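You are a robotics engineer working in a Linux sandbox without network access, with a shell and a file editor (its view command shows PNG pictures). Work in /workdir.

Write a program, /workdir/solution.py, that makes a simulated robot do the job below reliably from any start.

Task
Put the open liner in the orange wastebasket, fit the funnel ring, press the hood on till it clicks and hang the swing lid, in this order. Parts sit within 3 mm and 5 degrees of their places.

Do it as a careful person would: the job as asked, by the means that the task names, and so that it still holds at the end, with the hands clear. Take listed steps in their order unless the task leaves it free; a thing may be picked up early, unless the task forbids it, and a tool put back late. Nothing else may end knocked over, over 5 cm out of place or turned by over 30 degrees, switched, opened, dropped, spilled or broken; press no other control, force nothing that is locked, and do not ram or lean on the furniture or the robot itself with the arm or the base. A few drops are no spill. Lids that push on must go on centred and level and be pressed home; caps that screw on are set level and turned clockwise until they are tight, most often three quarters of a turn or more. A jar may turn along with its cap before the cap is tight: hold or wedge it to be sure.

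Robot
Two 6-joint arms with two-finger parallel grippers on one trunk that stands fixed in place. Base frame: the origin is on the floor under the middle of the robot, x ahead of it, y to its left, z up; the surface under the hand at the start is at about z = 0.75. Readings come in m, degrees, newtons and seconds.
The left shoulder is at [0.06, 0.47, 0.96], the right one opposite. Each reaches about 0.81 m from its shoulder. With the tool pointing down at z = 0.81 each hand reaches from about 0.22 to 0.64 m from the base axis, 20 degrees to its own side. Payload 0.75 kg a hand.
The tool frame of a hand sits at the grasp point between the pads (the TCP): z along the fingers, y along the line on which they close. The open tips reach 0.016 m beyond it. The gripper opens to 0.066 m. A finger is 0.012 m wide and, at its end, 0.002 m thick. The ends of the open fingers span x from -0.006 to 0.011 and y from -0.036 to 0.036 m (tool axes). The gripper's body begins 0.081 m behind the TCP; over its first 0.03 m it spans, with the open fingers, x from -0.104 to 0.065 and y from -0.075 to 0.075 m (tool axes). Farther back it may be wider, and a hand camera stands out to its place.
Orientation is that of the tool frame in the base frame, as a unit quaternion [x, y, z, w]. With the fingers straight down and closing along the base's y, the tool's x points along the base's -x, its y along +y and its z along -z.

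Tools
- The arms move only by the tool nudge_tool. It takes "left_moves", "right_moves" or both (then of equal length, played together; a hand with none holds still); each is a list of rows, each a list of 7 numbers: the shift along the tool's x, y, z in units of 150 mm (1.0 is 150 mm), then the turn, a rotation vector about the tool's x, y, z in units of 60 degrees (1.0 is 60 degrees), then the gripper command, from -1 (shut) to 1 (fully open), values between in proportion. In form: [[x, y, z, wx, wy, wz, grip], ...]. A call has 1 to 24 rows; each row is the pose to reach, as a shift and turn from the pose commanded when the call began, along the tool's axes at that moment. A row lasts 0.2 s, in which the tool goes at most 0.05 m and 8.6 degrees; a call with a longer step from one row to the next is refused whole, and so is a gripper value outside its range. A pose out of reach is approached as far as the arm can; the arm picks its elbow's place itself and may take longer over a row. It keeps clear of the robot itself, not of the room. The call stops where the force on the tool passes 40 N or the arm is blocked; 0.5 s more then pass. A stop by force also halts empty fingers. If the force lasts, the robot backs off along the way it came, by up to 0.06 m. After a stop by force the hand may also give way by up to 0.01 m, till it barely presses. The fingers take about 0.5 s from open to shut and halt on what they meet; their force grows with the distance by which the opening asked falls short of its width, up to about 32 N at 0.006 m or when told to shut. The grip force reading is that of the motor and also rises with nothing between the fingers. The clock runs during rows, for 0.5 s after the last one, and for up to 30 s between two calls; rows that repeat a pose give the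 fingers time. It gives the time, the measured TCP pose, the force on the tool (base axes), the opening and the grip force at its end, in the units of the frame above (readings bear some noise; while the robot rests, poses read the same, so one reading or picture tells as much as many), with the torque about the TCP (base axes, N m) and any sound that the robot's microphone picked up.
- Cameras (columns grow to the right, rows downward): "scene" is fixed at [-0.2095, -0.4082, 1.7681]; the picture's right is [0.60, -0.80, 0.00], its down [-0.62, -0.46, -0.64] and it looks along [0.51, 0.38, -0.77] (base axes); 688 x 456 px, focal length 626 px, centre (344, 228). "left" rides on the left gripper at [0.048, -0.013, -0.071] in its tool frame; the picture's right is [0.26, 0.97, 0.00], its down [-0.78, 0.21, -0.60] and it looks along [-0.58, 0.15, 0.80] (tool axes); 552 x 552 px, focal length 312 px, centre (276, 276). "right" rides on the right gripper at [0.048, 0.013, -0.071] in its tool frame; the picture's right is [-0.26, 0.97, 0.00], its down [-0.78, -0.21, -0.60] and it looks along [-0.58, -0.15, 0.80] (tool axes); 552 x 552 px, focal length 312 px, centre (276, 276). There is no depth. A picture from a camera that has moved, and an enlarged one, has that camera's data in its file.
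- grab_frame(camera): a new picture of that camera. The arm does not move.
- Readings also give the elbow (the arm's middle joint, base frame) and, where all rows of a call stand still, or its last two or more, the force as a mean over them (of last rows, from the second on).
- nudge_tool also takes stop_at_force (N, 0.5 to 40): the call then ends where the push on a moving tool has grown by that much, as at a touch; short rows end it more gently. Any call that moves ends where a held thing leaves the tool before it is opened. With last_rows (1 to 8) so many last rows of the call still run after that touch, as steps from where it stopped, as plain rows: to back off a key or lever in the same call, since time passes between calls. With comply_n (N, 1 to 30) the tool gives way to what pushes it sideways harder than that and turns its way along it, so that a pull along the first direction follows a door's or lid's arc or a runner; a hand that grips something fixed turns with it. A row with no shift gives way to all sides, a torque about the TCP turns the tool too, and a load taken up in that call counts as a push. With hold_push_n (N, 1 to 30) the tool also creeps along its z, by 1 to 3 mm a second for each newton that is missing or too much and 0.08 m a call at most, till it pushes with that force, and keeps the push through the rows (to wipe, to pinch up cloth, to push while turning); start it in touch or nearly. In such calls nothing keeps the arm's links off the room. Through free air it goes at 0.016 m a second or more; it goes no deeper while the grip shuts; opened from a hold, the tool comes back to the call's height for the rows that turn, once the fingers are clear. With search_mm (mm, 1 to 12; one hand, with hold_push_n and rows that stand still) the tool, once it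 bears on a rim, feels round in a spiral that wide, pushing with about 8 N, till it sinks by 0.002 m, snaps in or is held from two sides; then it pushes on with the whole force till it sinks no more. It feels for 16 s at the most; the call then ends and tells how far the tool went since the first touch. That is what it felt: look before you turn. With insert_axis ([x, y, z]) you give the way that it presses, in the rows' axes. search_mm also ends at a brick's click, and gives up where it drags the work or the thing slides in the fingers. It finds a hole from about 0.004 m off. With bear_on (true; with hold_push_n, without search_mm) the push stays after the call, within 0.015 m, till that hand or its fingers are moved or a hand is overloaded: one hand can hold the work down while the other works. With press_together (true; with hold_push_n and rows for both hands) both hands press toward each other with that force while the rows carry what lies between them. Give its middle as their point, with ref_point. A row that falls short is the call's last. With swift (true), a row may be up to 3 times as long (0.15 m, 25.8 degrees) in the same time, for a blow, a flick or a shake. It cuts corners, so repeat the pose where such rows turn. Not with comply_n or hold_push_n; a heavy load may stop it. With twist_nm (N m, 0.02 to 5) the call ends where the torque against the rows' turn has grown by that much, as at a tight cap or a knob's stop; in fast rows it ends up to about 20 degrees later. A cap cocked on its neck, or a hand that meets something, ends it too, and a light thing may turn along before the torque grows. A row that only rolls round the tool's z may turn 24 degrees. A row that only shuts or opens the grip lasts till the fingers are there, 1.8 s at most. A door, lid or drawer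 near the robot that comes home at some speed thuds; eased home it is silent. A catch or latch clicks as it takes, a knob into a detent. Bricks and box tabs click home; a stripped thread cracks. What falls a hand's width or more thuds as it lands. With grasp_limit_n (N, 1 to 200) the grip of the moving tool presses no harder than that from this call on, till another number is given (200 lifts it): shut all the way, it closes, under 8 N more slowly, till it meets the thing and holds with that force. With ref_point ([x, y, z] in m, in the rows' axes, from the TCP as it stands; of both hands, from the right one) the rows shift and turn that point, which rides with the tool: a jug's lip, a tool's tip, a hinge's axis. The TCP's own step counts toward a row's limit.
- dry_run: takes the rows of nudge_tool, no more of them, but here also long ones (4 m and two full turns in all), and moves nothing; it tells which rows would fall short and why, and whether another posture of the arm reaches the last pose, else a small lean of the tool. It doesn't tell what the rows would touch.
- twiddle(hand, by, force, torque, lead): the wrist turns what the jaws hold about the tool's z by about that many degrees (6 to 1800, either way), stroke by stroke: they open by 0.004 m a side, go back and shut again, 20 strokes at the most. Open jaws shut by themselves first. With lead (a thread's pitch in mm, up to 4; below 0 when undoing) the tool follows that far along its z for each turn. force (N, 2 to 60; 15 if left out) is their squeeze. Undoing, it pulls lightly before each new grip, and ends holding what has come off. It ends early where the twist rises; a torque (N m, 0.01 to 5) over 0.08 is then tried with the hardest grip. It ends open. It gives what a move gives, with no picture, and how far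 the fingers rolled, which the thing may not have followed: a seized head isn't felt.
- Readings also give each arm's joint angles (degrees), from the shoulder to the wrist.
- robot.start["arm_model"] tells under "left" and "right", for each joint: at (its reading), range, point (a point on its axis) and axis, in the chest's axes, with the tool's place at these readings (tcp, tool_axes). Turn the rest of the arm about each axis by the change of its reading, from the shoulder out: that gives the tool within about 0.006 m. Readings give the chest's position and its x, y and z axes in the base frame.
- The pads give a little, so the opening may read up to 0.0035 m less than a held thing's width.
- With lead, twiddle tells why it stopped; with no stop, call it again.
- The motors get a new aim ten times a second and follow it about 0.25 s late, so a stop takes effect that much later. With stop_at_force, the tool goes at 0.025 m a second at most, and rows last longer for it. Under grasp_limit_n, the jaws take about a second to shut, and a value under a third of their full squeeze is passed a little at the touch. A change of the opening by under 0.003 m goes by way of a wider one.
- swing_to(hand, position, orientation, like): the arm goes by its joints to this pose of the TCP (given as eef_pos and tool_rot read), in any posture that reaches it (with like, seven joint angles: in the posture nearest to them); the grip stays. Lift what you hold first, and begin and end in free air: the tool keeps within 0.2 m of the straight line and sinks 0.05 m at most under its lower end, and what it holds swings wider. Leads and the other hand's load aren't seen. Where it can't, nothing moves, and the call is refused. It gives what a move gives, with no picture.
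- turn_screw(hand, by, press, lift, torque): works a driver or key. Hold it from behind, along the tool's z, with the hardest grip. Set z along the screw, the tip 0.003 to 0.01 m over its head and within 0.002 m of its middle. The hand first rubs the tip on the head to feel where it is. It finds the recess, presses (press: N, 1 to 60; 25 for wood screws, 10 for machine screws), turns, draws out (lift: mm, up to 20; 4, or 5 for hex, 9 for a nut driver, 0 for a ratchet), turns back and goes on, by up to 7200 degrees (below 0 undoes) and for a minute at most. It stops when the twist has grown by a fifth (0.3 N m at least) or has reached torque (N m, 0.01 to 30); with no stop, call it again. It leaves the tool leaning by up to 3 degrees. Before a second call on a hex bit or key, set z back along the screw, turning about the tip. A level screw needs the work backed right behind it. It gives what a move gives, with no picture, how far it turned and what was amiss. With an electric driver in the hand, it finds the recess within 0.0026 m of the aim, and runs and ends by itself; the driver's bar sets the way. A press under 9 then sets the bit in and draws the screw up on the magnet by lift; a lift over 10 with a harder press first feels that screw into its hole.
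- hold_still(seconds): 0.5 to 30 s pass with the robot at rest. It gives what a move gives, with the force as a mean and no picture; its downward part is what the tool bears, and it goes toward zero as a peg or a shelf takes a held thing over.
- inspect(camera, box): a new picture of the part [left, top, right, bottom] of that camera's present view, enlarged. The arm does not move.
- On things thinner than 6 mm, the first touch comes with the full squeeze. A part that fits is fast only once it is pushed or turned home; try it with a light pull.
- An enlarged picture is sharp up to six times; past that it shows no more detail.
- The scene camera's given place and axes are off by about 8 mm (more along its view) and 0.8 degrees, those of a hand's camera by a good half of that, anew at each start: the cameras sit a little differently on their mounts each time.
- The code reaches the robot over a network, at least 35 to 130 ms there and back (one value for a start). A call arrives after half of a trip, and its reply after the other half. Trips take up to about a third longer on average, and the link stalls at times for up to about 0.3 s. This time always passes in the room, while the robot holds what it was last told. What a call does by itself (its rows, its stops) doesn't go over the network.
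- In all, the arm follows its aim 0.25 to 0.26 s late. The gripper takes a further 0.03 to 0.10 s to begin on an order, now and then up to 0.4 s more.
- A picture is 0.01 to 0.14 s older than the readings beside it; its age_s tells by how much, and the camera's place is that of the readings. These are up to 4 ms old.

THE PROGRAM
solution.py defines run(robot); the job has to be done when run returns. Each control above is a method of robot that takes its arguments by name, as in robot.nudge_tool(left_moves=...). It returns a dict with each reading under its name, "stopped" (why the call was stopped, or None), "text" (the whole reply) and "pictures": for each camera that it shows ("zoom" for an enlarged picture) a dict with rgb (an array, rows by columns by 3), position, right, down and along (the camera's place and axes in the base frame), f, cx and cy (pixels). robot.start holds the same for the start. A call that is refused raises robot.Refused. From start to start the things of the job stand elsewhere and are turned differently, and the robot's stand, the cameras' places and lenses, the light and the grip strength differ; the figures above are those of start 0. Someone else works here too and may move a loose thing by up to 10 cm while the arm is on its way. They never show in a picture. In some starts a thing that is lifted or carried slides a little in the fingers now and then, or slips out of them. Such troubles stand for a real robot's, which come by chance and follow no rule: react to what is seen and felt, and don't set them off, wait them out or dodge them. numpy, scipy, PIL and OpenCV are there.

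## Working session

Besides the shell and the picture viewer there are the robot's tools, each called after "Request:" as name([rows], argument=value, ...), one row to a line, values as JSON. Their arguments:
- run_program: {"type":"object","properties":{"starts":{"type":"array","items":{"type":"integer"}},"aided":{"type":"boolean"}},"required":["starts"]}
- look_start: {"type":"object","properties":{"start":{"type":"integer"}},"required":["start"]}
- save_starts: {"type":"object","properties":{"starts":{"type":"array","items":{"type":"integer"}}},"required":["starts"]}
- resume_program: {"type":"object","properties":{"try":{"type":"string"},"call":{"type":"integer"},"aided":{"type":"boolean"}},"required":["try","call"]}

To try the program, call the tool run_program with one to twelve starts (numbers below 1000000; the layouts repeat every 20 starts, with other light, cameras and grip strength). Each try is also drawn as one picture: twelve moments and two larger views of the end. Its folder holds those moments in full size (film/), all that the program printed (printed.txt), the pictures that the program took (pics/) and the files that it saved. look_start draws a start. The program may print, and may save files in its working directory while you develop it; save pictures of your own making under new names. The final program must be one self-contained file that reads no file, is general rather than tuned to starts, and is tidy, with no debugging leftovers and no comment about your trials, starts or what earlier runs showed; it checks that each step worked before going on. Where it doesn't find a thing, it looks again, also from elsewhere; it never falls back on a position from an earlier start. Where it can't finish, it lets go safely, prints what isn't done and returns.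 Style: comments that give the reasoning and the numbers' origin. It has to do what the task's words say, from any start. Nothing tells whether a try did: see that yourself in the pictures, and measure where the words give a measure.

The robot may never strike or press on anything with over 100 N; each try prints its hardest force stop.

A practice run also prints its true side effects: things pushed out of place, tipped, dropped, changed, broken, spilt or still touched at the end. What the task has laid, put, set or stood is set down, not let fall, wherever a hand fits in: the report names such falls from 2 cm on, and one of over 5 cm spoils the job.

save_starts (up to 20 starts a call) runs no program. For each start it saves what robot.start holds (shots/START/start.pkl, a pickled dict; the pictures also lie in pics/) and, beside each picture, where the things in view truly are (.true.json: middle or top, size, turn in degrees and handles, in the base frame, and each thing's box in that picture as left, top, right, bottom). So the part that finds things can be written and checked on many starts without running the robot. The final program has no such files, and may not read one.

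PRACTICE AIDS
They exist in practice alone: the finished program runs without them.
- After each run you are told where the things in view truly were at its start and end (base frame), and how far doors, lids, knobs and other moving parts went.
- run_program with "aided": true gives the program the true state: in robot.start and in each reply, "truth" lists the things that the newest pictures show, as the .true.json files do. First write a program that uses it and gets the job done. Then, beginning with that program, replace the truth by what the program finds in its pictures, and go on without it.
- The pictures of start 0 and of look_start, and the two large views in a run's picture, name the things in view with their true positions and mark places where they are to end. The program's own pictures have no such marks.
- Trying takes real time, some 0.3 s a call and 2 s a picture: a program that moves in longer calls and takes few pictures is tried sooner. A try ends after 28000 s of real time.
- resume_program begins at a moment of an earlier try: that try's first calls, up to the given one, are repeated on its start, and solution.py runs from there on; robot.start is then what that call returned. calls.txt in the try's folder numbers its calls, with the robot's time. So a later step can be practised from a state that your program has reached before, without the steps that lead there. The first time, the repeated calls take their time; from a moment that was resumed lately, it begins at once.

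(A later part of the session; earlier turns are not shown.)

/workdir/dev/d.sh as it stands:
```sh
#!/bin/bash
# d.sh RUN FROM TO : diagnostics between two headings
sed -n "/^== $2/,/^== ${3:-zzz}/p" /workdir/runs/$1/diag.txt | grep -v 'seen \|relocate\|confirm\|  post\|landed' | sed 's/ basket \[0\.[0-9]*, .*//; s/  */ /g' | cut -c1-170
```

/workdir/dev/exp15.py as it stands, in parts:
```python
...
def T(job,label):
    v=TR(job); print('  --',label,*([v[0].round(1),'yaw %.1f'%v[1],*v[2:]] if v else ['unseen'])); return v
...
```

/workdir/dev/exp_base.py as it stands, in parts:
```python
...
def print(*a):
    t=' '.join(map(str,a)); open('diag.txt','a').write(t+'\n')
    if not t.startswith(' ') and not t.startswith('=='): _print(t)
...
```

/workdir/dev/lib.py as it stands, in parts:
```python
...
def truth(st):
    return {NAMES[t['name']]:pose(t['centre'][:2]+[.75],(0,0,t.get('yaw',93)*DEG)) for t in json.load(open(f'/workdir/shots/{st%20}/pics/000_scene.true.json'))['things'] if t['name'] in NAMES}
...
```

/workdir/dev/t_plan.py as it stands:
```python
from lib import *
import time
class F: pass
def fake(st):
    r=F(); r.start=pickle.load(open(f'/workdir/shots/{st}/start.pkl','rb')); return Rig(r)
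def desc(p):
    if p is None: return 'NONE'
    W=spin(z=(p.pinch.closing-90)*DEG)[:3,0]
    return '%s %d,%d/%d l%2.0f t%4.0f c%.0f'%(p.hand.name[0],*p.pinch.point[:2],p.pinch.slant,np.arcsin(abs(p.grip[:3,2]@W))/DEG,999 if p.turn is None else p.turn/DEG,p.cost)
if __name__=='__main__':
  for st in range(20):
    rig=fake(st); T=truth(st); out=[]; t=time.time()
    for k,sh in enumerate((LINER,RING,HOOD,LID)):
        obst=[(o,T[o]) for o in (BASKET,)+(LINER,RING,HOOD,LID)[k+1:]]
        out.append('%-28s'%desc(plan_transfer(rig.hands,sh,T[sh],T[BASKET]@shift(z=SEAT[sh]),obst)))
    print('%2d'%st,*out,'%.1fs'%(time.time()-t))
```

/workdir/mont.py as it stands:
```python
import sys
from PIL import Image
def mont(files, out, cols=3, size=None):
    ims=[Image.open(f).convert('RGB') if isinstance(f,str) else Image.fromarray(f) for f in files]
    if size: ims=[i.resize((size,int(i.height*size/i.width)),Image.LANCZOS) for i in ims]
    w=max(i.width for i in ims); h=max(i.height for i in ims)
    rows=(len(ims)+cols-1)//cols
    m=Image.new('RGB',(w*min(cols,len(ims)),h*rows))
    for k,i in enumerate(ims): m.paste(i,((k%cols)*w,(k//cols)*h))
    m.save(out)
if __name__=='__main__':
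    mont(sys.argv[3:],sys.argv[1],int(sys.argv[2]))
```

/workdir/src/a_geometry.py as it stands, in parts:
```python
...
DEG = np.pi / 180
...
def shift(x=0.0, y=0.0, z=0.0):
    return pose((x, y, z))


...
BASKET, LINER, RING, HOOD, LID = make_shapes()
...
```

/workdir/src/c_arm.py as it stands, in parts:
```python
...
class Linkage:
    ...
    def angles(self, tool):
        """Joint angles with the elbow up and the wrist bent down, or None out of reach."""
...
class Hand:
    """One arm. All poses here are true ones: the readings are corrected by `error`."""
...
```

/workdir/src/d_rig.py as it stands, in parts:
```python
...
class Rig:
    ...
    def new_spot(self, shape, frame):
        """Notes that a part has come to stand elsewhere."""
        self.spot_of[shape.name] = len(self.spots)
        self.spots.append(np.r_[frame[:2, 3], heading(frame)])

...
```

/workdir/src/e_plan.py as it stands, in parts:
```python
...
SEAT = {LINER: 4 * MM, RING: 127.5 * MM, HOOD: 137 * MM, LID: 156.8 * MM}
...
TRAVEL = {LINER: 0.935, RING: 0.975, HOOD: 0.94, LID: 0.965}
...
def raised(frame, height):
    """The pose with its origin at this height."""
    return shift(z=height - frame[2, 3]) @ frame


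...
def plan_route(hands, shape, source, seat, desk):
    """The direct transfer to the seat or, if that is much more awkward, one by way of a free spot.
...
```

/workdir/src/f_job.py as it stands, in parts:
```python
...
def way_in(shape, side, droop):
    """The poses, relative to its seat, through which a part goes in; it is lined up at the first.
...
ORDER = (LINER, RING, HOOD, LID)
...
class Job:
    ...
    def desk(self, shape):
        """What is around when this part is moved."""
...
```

```bash
cd /workdir && cat src/b_vision.py
```

```text
# ---------------------------------------------------------------- pictures

def sample(image, pixels):
    """Bilinear lookup; pixels has the shape (rows, columns, 2)."""
    return cv2.remap(image, pixels.astype(np.float32), None, cv2.INTER_LINEAR,
                     borderMode=cv2.BORDER_REPLICATE)


def soft_step(value, low, high):
    """-1 up to low, +1 from high on."""
    return np.clip(2 * (value - low) / (high - low) - 1, -1, 1)


class Body:
    """Something whose pose is estimated: a camera, or a part with its shape.

    `doubt` holds the standard deviations of the pose along and about its own axes.
    """

    def __init__(self, frame, doubt, shape=None):
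        self.pose, self.doubt, self.shape = frame, np.array(doubt, float), shape


STANDING = (0.05, 0.05, 0.2 * MM, 0.1 * DEG, 0.1 * DEG, 0.5)  # free only on its support
FIXED = (0.01 * MM,) * 3 + (0.01 * DEG,) * 3
WIDE_SEARCH = (30, 18, 11, 7, 5, 3, 2.5)


class Picture:
    """A picture, its camera, and the grippers (triangles in the camera's frame) that hide things."""

    def __init__(self, data, camera, screens=()):
        self.rgb, self.camera, self.screens = data["rgb"], camera, list(screens)
        self.focal = data["f"]
        self.centre = np.array([data["cx"], data["cy"]]) - 0.5  # pixel centres are whole numbers
        self.limit = np.array(self.rgb.shape[1::-1])
        # The root evens out the noise and lifts edges in the dark parts.
        root = cv2.GaussianBlur(np.sqrt(self.rgb.astype(np.float32) / 255 + 0.01), (0, 0), 0.9)
        self.slope = [cv2.Sobel(root, cv2.CV_32F, *order) / 8 for order in ((1, 0), (0, 1))]
        self.noise = float(np.median(np.linalg.norm(self.slope[0], axis=2)))
        self.colours = {}

    def pixels(self, points):
        """Points of the camera's frame in the picture."""
        return self.centre + self.focal * points[..., :2] / np.maximum(points[..., 2:], 1 * MM)

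    def paint(self, triangles, scale=1.0, corner=(0, 0), size=None):
        """Mask of triangles (camera frame), scaled and cut out from corner on."""
        size = np.ceil(self.limit * scale).astype(int) if size is None else size
        mask = np.zeros(size[::-1], np.uint8)
        corners = (self.pixels(triangles) + 0.5) * scale - 0.5 - corner
        for triangle in np.round(np.clip(corners, -1e5, 1e5) * 8).astype(np.int32):
            cv2.fillConvexPoly(mask, triangle, 1, shift=3)
        return mask

    def colour(self, name):
        """Map from -1 to 1 of how much a pixel looks like the named colour."""
        if not self.colours:
            rgb = cv2.GaussianBlur(self.rgb.astype(np.float32), (0, 0), 1.2) + 4
            # The light's cast and strength come from the grey table: it fills most of the
            # picture's dull (chroma under 0.3) and not dark pixels.
            light = rgb.mean(2)
            dull = (np.ptp(rgb, axis=2) < 0.3 * rgb.max(2)) & (light > 0.6 * np.percentile(light, 85))
            rgb /= np.median(rgb[dull], 0) if dull.any() else light.mean()
            red, green, blue = rgb.transpose(2, 0, 1)
            light = rgb.mean(2)
            around = cv2.medianBlur(np.uint8(np.clip(light * 120, 0, 255)), 41) / np.float32(120)
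            self.colours = {
                "orange": np.minimum(soft_step(np.log(red / green), 0.12, 0.4), soft_step(red, 0.2, 0.4)),
                "black": -soft_step(red, 0.45, 0.8),
                "slate": np.minimum(soft_step(np.log(blue / red), 0.03, 0.2), -soft_step(blue, 1.0, 1.3)),
                "white": np.minimum(soft_step(light / np.maximum(around, 0.85), 1.0, 1.2),
                                    -soft_step(np.abs(np.log(red / blue)), 0.2, 0.4))}
        return self.colours[name]

    def scale(self, body):
        """Pixels for a metre at the body."""
        return self.focal / np.linalg.norm(apply(body.pose, (0, 0, 0.8 * body.shape.size[2])) - self.camera.pose[:3, 3])

    def grain(self, body):
        """The unit in which the body's edges are judged: a pixel, or more if it is close or enlarged."""
        return max(1.0, body.shape.slack * self.scale(body) / 1.3)

    def uncertainty(self, body):
        """By how many pixels the doubts about body and camera may put an edge off."""
        spreads = np.array([body.doubt[0], body.doubt[3:].max() * body.shape.size.max() / 2, self.camera.doubt[0]])
        return np.linalg.norm([*spreads * self.scale(body), self.camera.doubt[3] * self.focal])

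    def edges(self, body, others, reach, vote=False):
        """Looks for the body's edges within reach pixels of where its pose puts them.

        Returns the edge points that should show (body frame), the edges' normals in the
        picture, the pixels found, their weights (0: none found) and the contour flags.
        """
        shape, view = body.shape, inverse(self.camera.pose) @ body.pose
        index, contour = shape.visible(inverse(view)[:3, 3])
        points = apply(view, shape.points[index])
        pixels = self.pixels(points)
        along, inward = (unit(self.pixels(apply(view, shape.points[index] + 0.1 * MM * way[index])) - pixels)
                         for way in (shape.along, shape.face_a + shape.face_b))
        normal = along[:, ::-1] * (-1, 1)
        normal *= np.where(dot(normal, inward) > 0, -1, 1)[:, None]
        shown = (points[:, 2] > 0.02) & ((pixels > 3) & (pixels < self.limit - 4)).all(1)
        # An edge that only just peeps out from behind something would be taken for that thing's edge.
        beside = points + 3 * shape.slack * np.c_[normal, np.zeros(len(normal))]
        for screen in self.screens + [apply(inverse(self.camera.pose) @ other.pose, other.shape.triangles)
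                                      for other in others if other is not body]:
            for spots in (points, beside):
                shown[shown] = ~behind(screen, np.zeros(3), spots[shown])
        index, contour, pixels, along, normal = (values[shown] for values in (index, contour, pixels, along, normal))
        if not len(index):
            return np.zeros((0, 3)), pixels, pixels, np.zeros(0), contour
        steps = np.arange(-reach, reach + 0.25, 0.5)
        line = pixels[:, None] + normal[:, None] * steps[:, None]
        # Three parallel lines are averaged, against the grain.
        slope = np.stack([sum(sample(s, line + k * along[:, None]) for k in (-2, 0, 2)) / 3
                          for s in self.slope], -1)
        strength, stray = (np.linalg.norm(dot(slope, way[:, None, None]), axis=2) for way in (normal, along))
        middle = strength[:, 1:-1]
        peak = ((middle > strength[:, :-2]) & (middle >= strength[:, 2:])
                & (middle > 2.5 * stray[:, 1:-1]) & (middle > 0.002 + 1.5 * self.noise))
        merit = peak * np.minimum(middle / 0.03, 1)  # an edge counts fully from a slope of 0.03 a pixel on
        # On a contour, an edge at which the part's colour ends counts thrice as much as a shadow's or a glint's.
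        for tint in set(shape.tints[index]):
            mine = contour & (shape.tints[index] == tint)
            drop = sum(np.sign(k) * sample(self.colour(tint), line[:, 1:-1] - k * normal[:, None]) for k in (-4, -2, 2, 4))
            merit[mine] *= np.clip(drop[mine] / 3, 0, 1) * 0.67 + 0.33
        # Rims have edges side by side, and the nearest one is often the wrong one. So a wide search
        # first lets all points vote for a common shift, and then takes the edges nearest to that.
        expected, spread = np.zeros((len(index), 1)), reach
        if vote:
            shifts = np.array(list(itertools.product(np.linspace(-0.8, 0.8, 21) * reach, repeat=2)))
            shifts = shifts[np.linalg.norm(shifts, axis=1) < 0.81 * reach]
            nearness = np.exp(-(np.subtract.outer(steps[1:-1], steps) / (0.15 * reach)) ** 2)
            ballots = (merit[:, :, None] * nearness[None]).max(1) * np.where(contour, 1, 0.5)[:, None]
            votes = np.take_along_axis(ballots, np.round(2 * (normal @ shifts.T + reach)).astype(int), 1).sum(0)
            expected = normal @ shifts[np.argmax(votes * (1 - 0.1 * dot(shifts, shifts) / reach ** 2))][:, None]
            spread = reach / 2
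        merit = merit * np.exp(-2 * ((steps[1:-1] - expected) / spread) ** 2)
        best, rows = merit.argmax(1) + 1, np.arange(len(index))
        a, b, c = (strength[rows, best + k] for k in (-1, 0, 1))
        distance = steps[best] + np.clip(0.25 * (a - c) / np.minimum(a - 2 * b + c, -1e-9), -0.5, 0.5)
        weight = (merit.max(1) > 0) * np.minimum(b / 0.03, 1)
        return shape.points[index], normal, pixels + normal * distance[:, None], weight, contour

    def support(self, body, others=()):
        """Share of the body's contour that an edge confirms, and how many points show."""
        points, normal, found, weight, contour = self.edges(body, others, 3 * self.grain(body))
        miss = dot(self.pixels(apply(inverse(self.camera.pose) @ body.pose, points)) - found, normal)
        hits = (weight > 0) & (np.abs(miss) < 1.3 * self.grain(body))
        return (hits[contour].mean() if contour.any() else 0.0), int(contour.sum())


def fit(pictures, parts, reaches=WIDE_SEARCH):
    """Moves cameras and parts, each as its doubt allows, till the parts' edges meet the pictures'.

    Gauss-Newton on the distances across the edges, with Cauchy weights against clutter.
    Each entry of reaches is one new search for the edges, that many grains wide if the doubts
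    call for as much.
    """
    bodies = list({id(b): b for b in [p.camera for p in pictures] + list(parts)}.values())
    slot = {id(body): slice(6 * k, 6 * k + 6) for k, body in enumerate(bodies)}
    priors = [body.pose for body in bodies]
    stiffness = np.concatenate([body.doubt for body in bodies]) ** -2.0
    for reach in reaches:
        matches = []
        for picture, part in itertools.product(pictures, parts):
            grain = picture.grain(part)
            width = min(reach * grain, max(3 * grain, 2.5 * picture.uncertainty(part)))
            matches.append((picture, part, grain, width, picture.edges(part, parts, width, vote=width > 5 * grain)))
        for _ in range(3):
            hessian = np.diag(stiffness)
            gradient = stiffness * np.concatenate([offset(a, b.pose) for a, b in zip(priors, bodies)])
            for picture, part, grain, width, (points, normal, found, weight, contour) in matches:
                view = inverse(picture.camera.pose) @ part.pose
                seen = apply(view, points)
                miss = dot(picture.pixels(seen) - found, normal)
                pull = np.c_[normal, -dot(normal, seen[:, :2]) / seen[:, 2]] * picture.focal / seen[:, 2:]
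                own = pull @ view[:3, :3]
                jacobian = np.zeros((len(points), len(gradient)))
                jacobian[:, slot[id(picture.camera)]] = -np.c_[pull, np.cross(seen, pull)]
                jacobian[:, slot[id(part)]] = np.c_[own, np.cross(points, own)]
                # Neighbouring points err alike, so each counts as a reading good to 2 grains only.
                trust = weight * np.where(contour, 1, 0.5) / (1 + (4 * miss / width) ** 2) / (2 * grain) ** 2
                hessian += jacobian.T @ (jacobian * trust[:, None])
                gradient += jacobian.T @ (miss * trust)
            step = -np.linalg.solve(hessian, gradient)
            for body in bodies:
                body.pose = moved(body.pose, step[slot[id(body)]])


def agreement(pictures, body, others):
    """Share of the body's contour, over all pictures, that an edge confirms."""
    shares, counts = np.array([picture.support(body, others) for picture in pictures]).T
    return shares @ counts / max(counts.sum(), 1)


def guesses(picture, shape, rests, region, count=4):
    """The poses on the table at which the shape's colour and outline suit the picture best.

    A mask of the shape, ringed by a band that should have another colour, is slid over
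    the colour map at a third of the size. Perspective changes the mask, so it is drawn
    anew for each 7 cm cell of the region ((x0, x1), (y0, y1)) and each 15 degrees.
    """
    scale, margin, cell = 1 / 3, 150, 0.07
    colour = cv2.resize(picture.colour(shape.colour), None, fx=scale, fy=scale, interpolation=cv2.INTER_AREA)
    for screen in picture.screens:
        colour[picture.paint(screen, scale, size=np.array(colour.shape[::-1])) > 0] = 0
    colour = np.pad(colour, margin)
    to_camera, found = inverse(picture.camera.pose), []
    axes = [np.linspace(low + cell / 2, high - cell / 2, max(1, round((high - low) / cell)))
            for low, high in region]
    for (x, y), rest in itertools.product(itertools.product(*axes), rests):
        top = apply(shift(x, y, TABLE) @ rest, shape.painted.reshape(-1, 3))
        middle = apply(to_camera, np.array([x, y, top[:, 2].mean()]))
        spot = picture.pixels(middle)
        if middle[2] < 0.1 or (spot < 0).any() or (spot > picture.limit).any():
            continue
        slide = int(0.7 * cell * picture.focal * scale / middle[2]) + 1
        for yaw in np.arange(0, 180 if rest[2, 2] ** 2 > 0.99 else 360, 15) * DEG:
            view = to_camera @ shift(x, y, TABLE) @ spin(z=yaw) @ rest
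            pixels = picture.pixels(apply(view, shape.triangles.reshape(-1, 3))) * scale
            corner = np.floor(pixels.min(0)).astype(int) - 5
            size = np.ceil(pixels.max(0)).astype(int) + 5 - corner
            low, high = corner + margin - slide, corner + margin + size + slide
            if (low < 0).any() or (high > colour.shape[::-1]).any():
                continue
            window = colour[low[1]:high[1], low[0]:high[0]]
            if (window > 0).mean() < 0.03:
                break
            mask = picture.paint(apply(view, shape.painted), scale, corner, size)
            band = cv2.dilate(mask, np.ones((7, 7), np.uint8)) - mask
            score = cv2.matchTemplate(window, np.float32(mask / mask.sum() - band / band.sum()), cv2.TM_CCORR)
            _, best, _, at = cv2.minMaxLoc(score)
            ray = picture.camera.pose[:3, :3] @ np.r_[
                (spot + (np.array(at) - slide) / scale - picture.centre) / picture.focal, 1]
            eye = picture.camera.pose[:3, 3]
            place = eye + ray * (top[:, 2].mean() - eye[2]) / min(ray[2], -0.05)
            found.append((best / 2, shift(place[0], place[1], TABLE) @ spin(z=yaw) @ rest))
    chosen = []
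    for score, frame in sorted(found, key=lambda entry: -entry[0]):
        if score > 0.2 and len(chosen) < count and all(
                np.linalg.norm(frame[:3, 3] - other[:3, 3]) > 0.03 or abs(frame[:3, 0] @ other[:3, 0]) < 0.85
                or frame[:3, 2] @ other[:3, 2] < 0.85 for other in chosen):
            chosen.append(frame)
    return chosen


def colour_match(picture, part):
    """How well the part's colour fills its painted faces and ends at their border (up to 1)."""
    mask = picture.paint(apply(inverse(picture.camera.pose) @ part.pose, part.shape.painted))
    band = cv2.dilate(mask, np.ones((13, 13), np.uint8)) - mask
    for screen in picture.screens:
        free = 1 - picture.paint(screen)
        mask, band = mask * free, band * free
    if not mask.any() or not band.any():
        return 0.0
    colour = picture.colour(part.shape.colour)
    return float(colour[mask > 0].mean() - colour[band > 0].mean()) / 2


def colour_share(picture, part, others):
    """The share of points on the part's painted faces that have its colour, of those that show."""
    to_camera = inverse(picture.camera.pose)
    weights = np.array([mix for mix in itertools.product(range(1, 7), repeat=3) if sum(mix) == 8]) / 8
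    points = apply(to_camera @ part.pose, weights @ part.shape.painted).reshape(-1, 3)
    points = points[((picture.pixels(points) > 0) & (picture.pixels(points) < picture.limit)).all(1)]
    for screen in picture.screens + [apply(to_camera @ body.pose, body.shape.triangles) for body in (part, *others)]:
        points = points[~behind(screen, np.zeros(3), points)]
    if not len(points):
        return 0.0
    return (sample(picture.colour(part.shape.colour), picture.pixels(points)[None]) > -0.4).mean()


def recognise(picture, shape, region, expected=(), rests=(np.eye(4),)):
    """The best fit of a shape that lies on the table within the region, or None.

    A thing of like colour, such as the flat spare bag, fits a piece of the contour only, or
    only if the camera is turned by more than the arm can err. The picture's camera is left at
    the pose that goes with the fit.
    """
    camera, best = picture.camera.pose, (0, None, picture.camera.pose)
    for guess in [*expected, *guesses(picture, shape, rests, region)]:
        picture.camera.pose, part = camera, Body(guess, STANDING, shape)
        fit([picture], [part])
        (support, count), colour = picture.support(part), colour_match(picture, part)
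        whole = shape.visible((inverse(part.pose) @ picture.camera.pose)[:3, 3])[1].sum()
        turn = np.linalg.norm(offset(camera, picture.camera.pose)[3:])
        if support > 0.68 and support * count > whole / 2 and colour > 0.35 and turn < 7.5 * DEG:
            best = max(best, (support + colour / 4, part, picture.camera.pose), key=lambda entry: entry[0])
    picture.camera.pose = best[2]
    return best[1]


def camera_mount(hand, data):
    """Pose in the tool frame of a hand's camera, corrected by where its open fingers show.

    The camera sits some mm off its given place; the fingers are the reference that counts.
    data is a picture with fully open fingers; the nominal place is from the robot's description.
    """
    side = 1 if hand == "left" else -1
    nominal = from_axes((side * 0.2566, 0.9665, 0), (-0.7756, side * 0.206, -0.5968),
                        (-0.5768, side * 0.1529, 0.8025), (0.048, -side * 0.0125, -0.0715))
    picture = Picture(data, None)
    light = cv2.GaussianBlur(np.sqrt(picture.rgb.max(2).astype(np.float32) / 255), (0, 0), 1)
    points, along = [], []
    for finger, ((a, b), count) in itertools.product((1, -1), zip(FINGER_EDGES, (24, 8, 24))):
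        points += list((np.linspace(a, b, count) + (0, 0.033, 0)) * (1, finger, 1))
        along += [(b - a) * (finger, 1, finger) / 100] * count
    points, along = np.array(points), np.array(along)

    def project(error, points=points):
        return picture.pixels(apply(inverse(shift(*error[:3]) @ nominal @ spin(*error[3:])), points))

    error = np.zeros(6)
    outward = unit(project(error, points + along) - project(error))[:, ::-1] * (-1, 1)
    grid = np.array(list(itertools.product(range(-12, 13), range(-10, 11), range(-12, 13, 2)))) * MM
    pixels = project(error, points - grid[:, None])
    contrast = sample(light, pixels + 3 * outward) - sample(light, pixels - 3 * outward)
    error[:3] = grid[np.clip(contrast, -0.15, 0.15).mean(1).argmax()]
    stiffness = np.array((10 * MM,) * 3 + (0.7 * DEG,) * 3) ** -2.0
    for reach in (5, 3, 3):
        steps = np.arange(-reach, reach + 0.1, 0.25)
        line = project(error)[:, None] + outward[:, None] * steps[:, None]
        rise = sample(light, line + 0.75 * outward[:, None]) - sample(light, line - 0.75 * outward[:, None])
        miss = steps[rise.argmax(1)]
        trust = (rise.max(1) > 0.04) / (1 + (3 * miss / reach) ** 2)
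        jacobian = np.array([dot(project(error + 1e-5 * e) - project(error), outward) / 1e-5 for e in np.eye(6)])
        error += np.linalg.solve(jacobian * trust @ jacobian.T + np.diag(stiffness),
                                 jacobian @ (trust * miss) - stiffness * error)
    confirmed = (rise.max(1) > 0.04) & (np.abs(miss) < 1.1)
    return shift(*error[:3]) @ nominal @ spin(*error[3:]), confirmed.reshape(2, -1).mean(1).min()
```

```bash
cd /workdir/dev && cat t_route.py; cat lib.py; ../dev/d.sh 035_126 hood 2>/dev/null | head -5; ls ../runs | tail -12
```

```text
from t_plan import *
from multiprocessing import Pool
Hand.park=lambda s:None
CL=pickle.load(open('clutter.pkl','rb'))
def clutter(st,T):
    cx,cy=T[LINER][0,3]+.30,T[LINER][1,3]-.085
    g=lambda *r:np.array(list(itertools.product(*[np.linspace(a,b,int((b-a)/.01)+1) for a,b in r])))
    L=CL.get(st,{}).get('basket leaflet') or dict(centre=[cx-.16,cy+.46],yaw=-87)
    lf=np.array([(x,-.08+.08*h/.213,h) for x,h,_ in g((-.165,.165),(0,.213),(0,0))])
    return {'div':g((cx-.12,cx+.3),(cy-.615,cy-.615),(.75,1.07)),'leaf':apply(shift(*L['centre'][:2],.75)@spin(z=L['yaw']*DEG),lf),'cup':g((cx-.045,cx+.045),(cy-.045,cy+.045),(.862,.862))}
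from scipy.spatial import cKDTree
DENSE=np.array([(x,y,z) for x in np.linspace(-.104,.065,7) for y in np.linspace(-.075,.075,6) for z in (-.081,-.111)]+[(0,y,z) for y in (-.04,.04) for z in (0,-.04)])
def swept(plan):
    h=plan.hand; look=plan.source@plan.grip@LOOK_BACK; goal=h.angles_for(look); park=h.angles_for(shift(*np.multiply(PARKING,(1,h.side,1)))@DOWN); park[5]=goal[5]
    way=[park,*h.drawn_back(look),goal,h.angles_for(plan.source@plan.grip)]+[h.angles_for(f@plan.grip) for f in carry_path(plan)]+[h.angles_for(plan.goal@plan.grip)]
    way=np.concatenate([np.linspace(a,b,6) for a,b in zip(way,way[1:])])
    return np.concatenate([np.r_[apply(h.linkage.tool(a),DENSE),arm_points(h,a)] for a in way]+[apply(f,plan.shape.points[::5]) for f in carry_path(plan)])
def one(st):
    rig=fake(st); T=truth(st); out=[]; t=time.time(); front=min(apply(f,s.points)[:,0].min() for s,f in T.items())
    job=Job.__new__(Job); job.rig=rig; job.stack=BASKET; [rig.new_spot(*e) for e in T.items()]; C={k:cKDTree(v) for k,v in clutter(st,T).items()}
    for k,sh in enumerate(ORDER):
        job.fitted={o:None for o in ORDER[:k]}
        r=plan_route(rig.hands,sh,T[sh],T[BASKET]@shift(z=SEAT[sh]),job.desk(sh))
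        near=''
        if r:
            P=np.concatenate([swept(p) for p in r]); near=''.join(' !%s%d'%(n,d/MM) for n,c in C.items() for d in [c.query(P)[0].min()] if d<.035)
        if len(r)!=1 or r[0].cost>11 or near or (sh is RING and r[0].pinch.slant==30): out.append(sh.name[-4:]+' '+' + '.join(map(desc,r))+near)
        if r and VIEWS:
            try: job.choose_posts(r[-1])
            except Trouble: out.append(sh.name+' NOVIEW'); continue
            e=[unit((v@job.observer.mount)[:3,3]-apply(T[BASKET],(0,0,.17))) for v,_ in job.posts]
            a=np.arccos(np.clip(e[0]@e[-1],-1,1))/DEG
            if a<22: out.append('%s views %d'%(sh.name[-5:],a))
    return '%2d '%st+' | '.join(out)+' %.0fs'%(time.time()-t)
VIEWS='v' in sys.argv
if __name__=='__main__':
    with Pool(2) as p:
        for l in p.imap(one,[int(a) for a in sys.argv[1:] if a!='v'] or range(20)): print(l)
import glob,sys,pickle,json
sys.path.insert(0,'/workdir')
exec(compile(''.join(open(f).read() for f in sorted(glob.glob('/workdir/src/[a-z]_*.py'))),'core','exec'))
from mont import mont
def fmt(v): return '[%s | %s]'%(' '.join('%.1f'%x for x in v[:3]/MM),' '.join('%.1f'%x for x in v[3:]/DEG))
NAMES={'funnel ring':RING,'swing lid':LID,'basket hood':HOOD,'orange wastebasket':BASKET,'open liner':LINER}
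def truth(st):
    return {NAMES[t['name']]:pose(t['centre'][:2]+[.75],(0,0,t.get('yaw',93)*DEG)) for t in json.load(open(f'/workdir/shots/{st%20}/pics/000_scene.true.json'))['things'] if t['name'] in NAMES}
def toolT(s,h): return pose(s[h+'_eef_pos'],Rotation.from_quat(s[h+'_tool_rot']).as_rotvec())
def draw(pic,parts,z=1,gamma=.75,screens=False):
    im=np.uint8(255*(pic.rgb/255)**gamma)
    if screens:
        for s in pic.screens:
            cv2.drawContours(im,cv2.findContours(pic.paint(s),cv2.RETR_LIST,cv2.CHAIN_APPROX_NONE)[0],-1,(255,0,255),1)
    if z!=1: im=cv2.resize(im,None,fx=z,fy=z,interpolation=cv2.INTER_CUBIC if z>1 else cv2.INTER_AREA)
    for b in parts:
        P,n,f,w,c=pic.edges(b,parts,3)
        U=pic.pixels(apply(inverse(pic.camera.pose)@b.pose,P))
        for u,ww,m in zip(U,w,dot(U-f,n)):
            u=np.round((u+.5)*z-.5).astype(int); im[u[1]:u[1]+1+(z>1),u[0]:u[0]+1+(z>1)]=(0,255,0) if ww>0 and abs(m)<1.3 else (0,160,255)
    return im
np.set_printoptions(suppress=True,linewidth=200)
def show(name,T): print(name,(T[:3,3]/MM).round(1),(Rotation.from_matrix(T[:3,:3]).as_euler('xyz')/DEG).round(1))
class Replay:
    """Shots of a logged run; .at(k) makes the rig see shot k."""
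    def __init__(s,run):
        s.log=pickle.load(open(glob.glob(f'/workdir/runs/{run}*/log.pkl')[0],'rb')); s.start=s.log[0][2]; s.shots=[]; rd=s.start
        for i,(n,kw,r) in enumerate(s.log):
            if n in('grab_frame','inspect'): s.shots.append((i,kw['camera'],r,rd))
            elif 'left_eef_pos' in r: rd=r
        s.rig=Rig(s)
    def at(s,k,zoom=False):
        i,c,s.r,s.rig.reading=s.shots[k]
        if c=='scene': return None,None
        h=s.rig.hands[HANDS.index(c)]
        return h,s.rig.picture(h,around=apply(h.tool(),(0,0,.2)) if 'zoom' in s.r['pictures'] else None)
    def grab_frame(s,**k): return s.r
    inspect=grab_frame
SH={s.name:s for s in (BASKET,LINER,RING,HOOD,LID)}
def meas(run):
    return pickle.load(open(glob.glob(f'/workdir/runs/{run}/meas.pkl')[0],'rb'))
def scene(m,final=True):
    """pictures and bodies of a kept measurement"""
    pics=[Picture(d,Body(c1 if final else c0,dd),sc) for k,(d,c0,sc,c1,dd) in enumerate(m["pics"])]
    stack=BASKET
    for n,f in m['fitted'].items(): stack=stack.joined(SH[n],f)
    return pics,(Body(m['frame'],ROUGHLY,SH[m['shape']]),Body(m['basket'] if final else m['prior'],m['doubt'],stack))
032_start124
033_start125
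033_start128
033_start130
033_start131
034_start125
035_start126
035_start133
035_start137
035_start145
036_start125
037_start125
```

```bash
cd /workdir/dev && cat > t_reach.py <<'EOF'
from t_plan import *
from multiprocessing import Pool
Hand.park=lambda s:None
def one(st):
    rig=fake(st); T=truth(st); out=[]
    job=Job.__new__(Job); job.rig=rig; job.stack=BASKET; [rig.new_spot(*e) for e in T.items()]
    for k,sh in enumerate(ORDER):
        job.fitted={o:None for o in ORDER[:k]}
        r=plan_route(rig.hands,sh,T[sh],T[BASKET]@shift(z=SEAT[sh]),job.desk(sh))
        if not r: out.append('NONE'); continue
        p=r[-1]; L=p.hand.linkage
        def bend(t):
            a=L.angles(t); return -1 if a is None else (a[2]-L.crank)/DEG
        worst=min(bend(p.goal@w@p.grip) for side in itertools.product((1,-1),repeat=2) for w in way_in(sh,side,12)) if sh in (HOOD,LID) else 0
        out.append('%s%d c%2.0f %2.0f/%2.0f'%(p.hand.name[0],len(r),sum(q.cost for q in r),min(bend(p.goal@p.grip),bend(raised(p.goal,TRAVEL[sh])@p.grip)),worst))
    return '%2d x%.2f '%(st,T[BASKET][0,3])+' | '.join(out)+' crank %.0f'%(rig.left.linkage.crank/DEG)
if __name__=='__main__':
    with Pool(2) as p:
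        for l in p.imap(one,[int(a) for a in sys.argv[1:]] or range(20)): print(l)
EOF
time python3 t_reach.py; sed -n '/^== hood/,/^== swing/p' ../runs/035_start126/diag.txt | grep -v 'seen \|relocate\|  post\|tint' | cut -c1-200 | head -50
```

```text
 0 x0.40 l1 c 1 32/ 0 | r1 c10 46/ 0 | r1 c 1 38/ 4 | l1 c 4 34/33 crank 11
 1 x0.40 l1 c 3 29/ 0 | r1 c11 65/ 0 | r1 c 2 43/22 | l1 c 1 46/42 crank 11
 2 x0.45 l1 c10 33/ 0 | r1 c 4 61/ 0 | r1 c 0 43/21 | l2 c 5 43/42 crank 11
 3 x0.48 l1 c31 30/ 0 | r1 c 5 37/ 0 | r1 c 0 45/25 | r2 c16 54/55 crank 11
 4 x0.43 r1 c19 32/ 0 | r1 c13 50/ 0 | r1 c 0 46/27 | l2 c 7 32/33 crank 11
 5 x0.46 l1 c22 38/ 0 | r1 c19 40/ 0 | r1 c 1 46/34 | l1 c 9 37/31 crank 11
 6 x0.57 l1 c17 36/ 0 | r1 c 4 30/ 0 | r2 c 5 36/-1 | l1 c 8 36/32 crank 11
 7 x0.39 l1 c13 38/ 0 | r2 c15 90/ 0 | r1 c 0 67/55 | l1 c 4 39/35 crank 11
 8 x0.42 l1 c 4 34/ 0 | r1 c 4 84/ 0 | r1 c 2 32/-1 | l1 c 4 41/43 crank 11
 9 x0.42 l1 c 4 38/ 0 | r1 c 3 75/ 0 | r1 c 1 52/36 | l1 c 2 47/47 crank 11
10 x0.38 l1 c 4 37/ 0 | r1 c 8 36/ 0 | r1 c 1 48/36 | l1 c 2 40/38 crank 11
11 x0.40 l1 c 1 40/ 0 | r1 c12 47/ 0 | r1 c 1 39/ 6 | l1 c 1 52/51 crank 11
12 x0.34 r2 c 5 48/ 0 | r1 c16 84/ 0 | r1 c 0 73/63 | l1 c 9 42/46 crank 11
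13 x0.40 r1 c 9 47/ 0 | r1 c 7 71/ 0 | r1 c 0 64/52 | l1 c12 40/43 crank 11
14 x0.45 l1 c 9 29/ 0 | r1 c11 39/ 0 | r1 c 3 36/-1 | l1 c 8 36/38 crank 11
15 x0.40 r1 c16 32/ 0 | r1 c 6 62/ 0 | r1 c 0 58/46 | l1 c16 36/35 crank 11
16 x0.32 l1 c 0 53/ 0 | r1 c15 83/ 0 | r1 c 0 48/36 | l1 c 0 46/49 crank 11
17 x0.50 l1 c 9 29/ 0 | r1 c 8 44/ 0 | r2 c 9 34/ 0 | l1 c 4 48/50 crank 11
18 x0.49 l1 c23 36/ 0 | r1 c 3 71/ 0 | r1 c 1 42/18 | l1 c13 35/33 crank 11
19 x0.34 l1 c 6 36/ 0 | r1 c 9 104/ 0 | r1 c 1 70/60 | l1 c 4 31/30 crank 11
== hood ['r 61,0/0 l 0 t   5 c0', 'r 61,0/0 l40 t  30 c4'] 341.2
  @ 174 pick
  confirm 0.77/298 [0.2 0.4 0.0 | -0.2 -0.3 -0.2]
  confirm 0.71/302 [-0.2 0.4 -1.3 | 0.4 0.4 -0.1]
  confirm 0.72/204 [0.0 -0.3 0.1 | 0.1 0.2 0.1]
  confirm 0.71/206 [0.2 -0.2 -0.3 | 0.5 0.1 0.1]
  landed [-0.5 -0.0 0.2 | 0.4 -0.1 -0.0]
  width 0.0045 33.5
  @ 191 release
  @ 207 pick
  confirm 0.85/314 [0.3 -0.3 0.0 | 0.3 -0.2 0.0]
  confirm 0.87/271 [0.1 0.1 -0.1 | -0.1 -0.1 -0.2]
  landed [1.7 0.2 0.4 | 0.2 -0.0 -0.1]
  width 0.0045 33.3
  @ 222 insert
  fit 1 of 1 0.72/436 0.74/384 0.83/476 0.93/314 0.83/225 0.85/189 cam [-6.7 5.6 0.8 | 0.8 0.4 -0.6] basket [0.0 -0.1 -0.0 | -0.0 0.1 0.0]
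  in hand [6.7 3.8 -3.9 | -0.4 0.7 0.5] at [6.8 4.4 53.5 | -0.5 0.0 0.4] 0.0045
   TRUE hood [  3.2   3.1 143. ] yaw 0.0 tilt 1 0  basket [0.569, 0.01, 0.825] 110.0
  miss [-4.9 16.5 19.2 | -5.3 -4.0 0.4]
  fit 11 of 9 0.64/492 0.37/325 0.58/435 0.76/295 0.37/211 0.25/160 cam [2.0 5.9 4.8 | -1.2 -1.4 0.7] basket [0.1 -0.2 -0.2 | 0.1 -0.0 0.0]
  in hand [2.4 6.0 -15.5 | -1.1 0.8 1.0] at [4.7 -8.2 28.7 | 3.7 3.8 0.0] 0.0045
   TRUE hood [  6.9 -13.2 128. ] yaw 0.0 tilt 5 0  basket [0.569, 0.01, 0.825] 110.0
  miss [-5.4 1.9 -4.6 | -1.1 -0.2 0.0]
Trouble: a pose is out of the right hand's reach.
  @ 239 take_stock
  @ 244 release
  @ 280 inspect
  fit 5 of 3 0.21/417 0.94/228 0.33/475 0.73/229 cam [0.3 4.9 -0.2 | 0.0 -0.2 0.4] basket [-1.4 1.2 0.0 | -0.0 -0.1 -0.0]
== hood ['r 61,0/0 l40 t  30 c4'] 625.0
  @ 306 pick
  confirm 0.84/315 [0.4 -0.2 0.5 | 0.2 -0.1 -0.1]
  confirm 0.86/266 [0.0 -0.0 -0.0 | -0.1 -0.2 -0.0]
  landed [0.9 0.1 0.2 | -0.0 0.1 -0.1]
  width 0.0045 33.1
  @ 321 insert
  fit 1 of 1 0.80/476 0.75/412 0.82/474 0.96/338 0.88/226 0.86/182 cam [-7.1 4.4 0.4 | 0.8 0.6 -0.5] basket [-0.0 -0.0 -0.0 | 0.0 0.1 0.0]
  in hand [6.6 1.5 -2.1 | 0.1 0.4 0.6] at [8.3 1.5 56.9 | -0.2 -0.3 0.6] 0.0045
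   TRUE hood [  4.4   0.5 146. ] yaw 0.0 tilt 1 0  basket [0.569, 0.01, 0.825] 110.0
  miss [-3.8 13.9 23.0 | -5.0 -4.2 0.6]
  fit 3 of 1 0.77/492 0.87/321 0.69/428 0.76/297 0.91/228 0.87/189 cam [-6.2 5.3 0.3 | 0.9 0.5 -0.5] basket [-0.1 -0.0 -0.0 | -0.0 0.0 -0.0]
  in hand [6.1 2.1 -2.3 | -0.1 0.4 0.6] at [9.3 -9.5 27.4 | 5.2 4.5 0.1] 0.0045
   TRUE hood [  8.2 -12.6 117. ] yaw 0.0 tilt 7 0  basket [0.569, 0.01, 0.825] 110.0
  miss [-0.7 0.5 -5.4 | 0.4 0.5 0.1]
  fit 3 of 1 0.71/431 0.74/312 0.76/493 0.88/342 0.80/205 0.92/181 cam [-6.2 5.6 0.1 | 0.9 0.6 -0.4] basket [-0.1 0.1 -0.0 | -0.0 0.1 -0.1]
  in hand [5.7 2.1 -5.3 | 0.1 0.8 0.4] at [9.9 -10.1 31.8 | 4.9 4.3 -0.1] 0.0045
   TRUE hood [  7.9 -13.5 121. ] yaw 0.0 tilt 6 0  basket [0.569, 0.01, 0.825] 110.0
  miss [-0.4 0.3 -0.9 | 0.2 0.2 -0.2]
  fit 2 of 2 0.77/443 0.67/216 0.86/441 0.60/182 0.67/210 0.42/84 cam [-0.7 0.7 -2.3 | -0.5 -0.2 -1.3] basket [-1.7 2.3 -0.1 | -0.2 0.0 2.1]
  in hand [5.7 0.6 -5.3 | 0.4 0.9 0.1] at [2.6 -1.4 4.8 | 0.3 0.0 -2.1] 0.0045
   TRUE hood [-0.9  0.3 94. ] yaw 0.0 tilt 1 0  basket [0.569, 0.009, 0.825] 110.0
real	1m11.602s
user	2m15.776s
sys	0m1.301s
```

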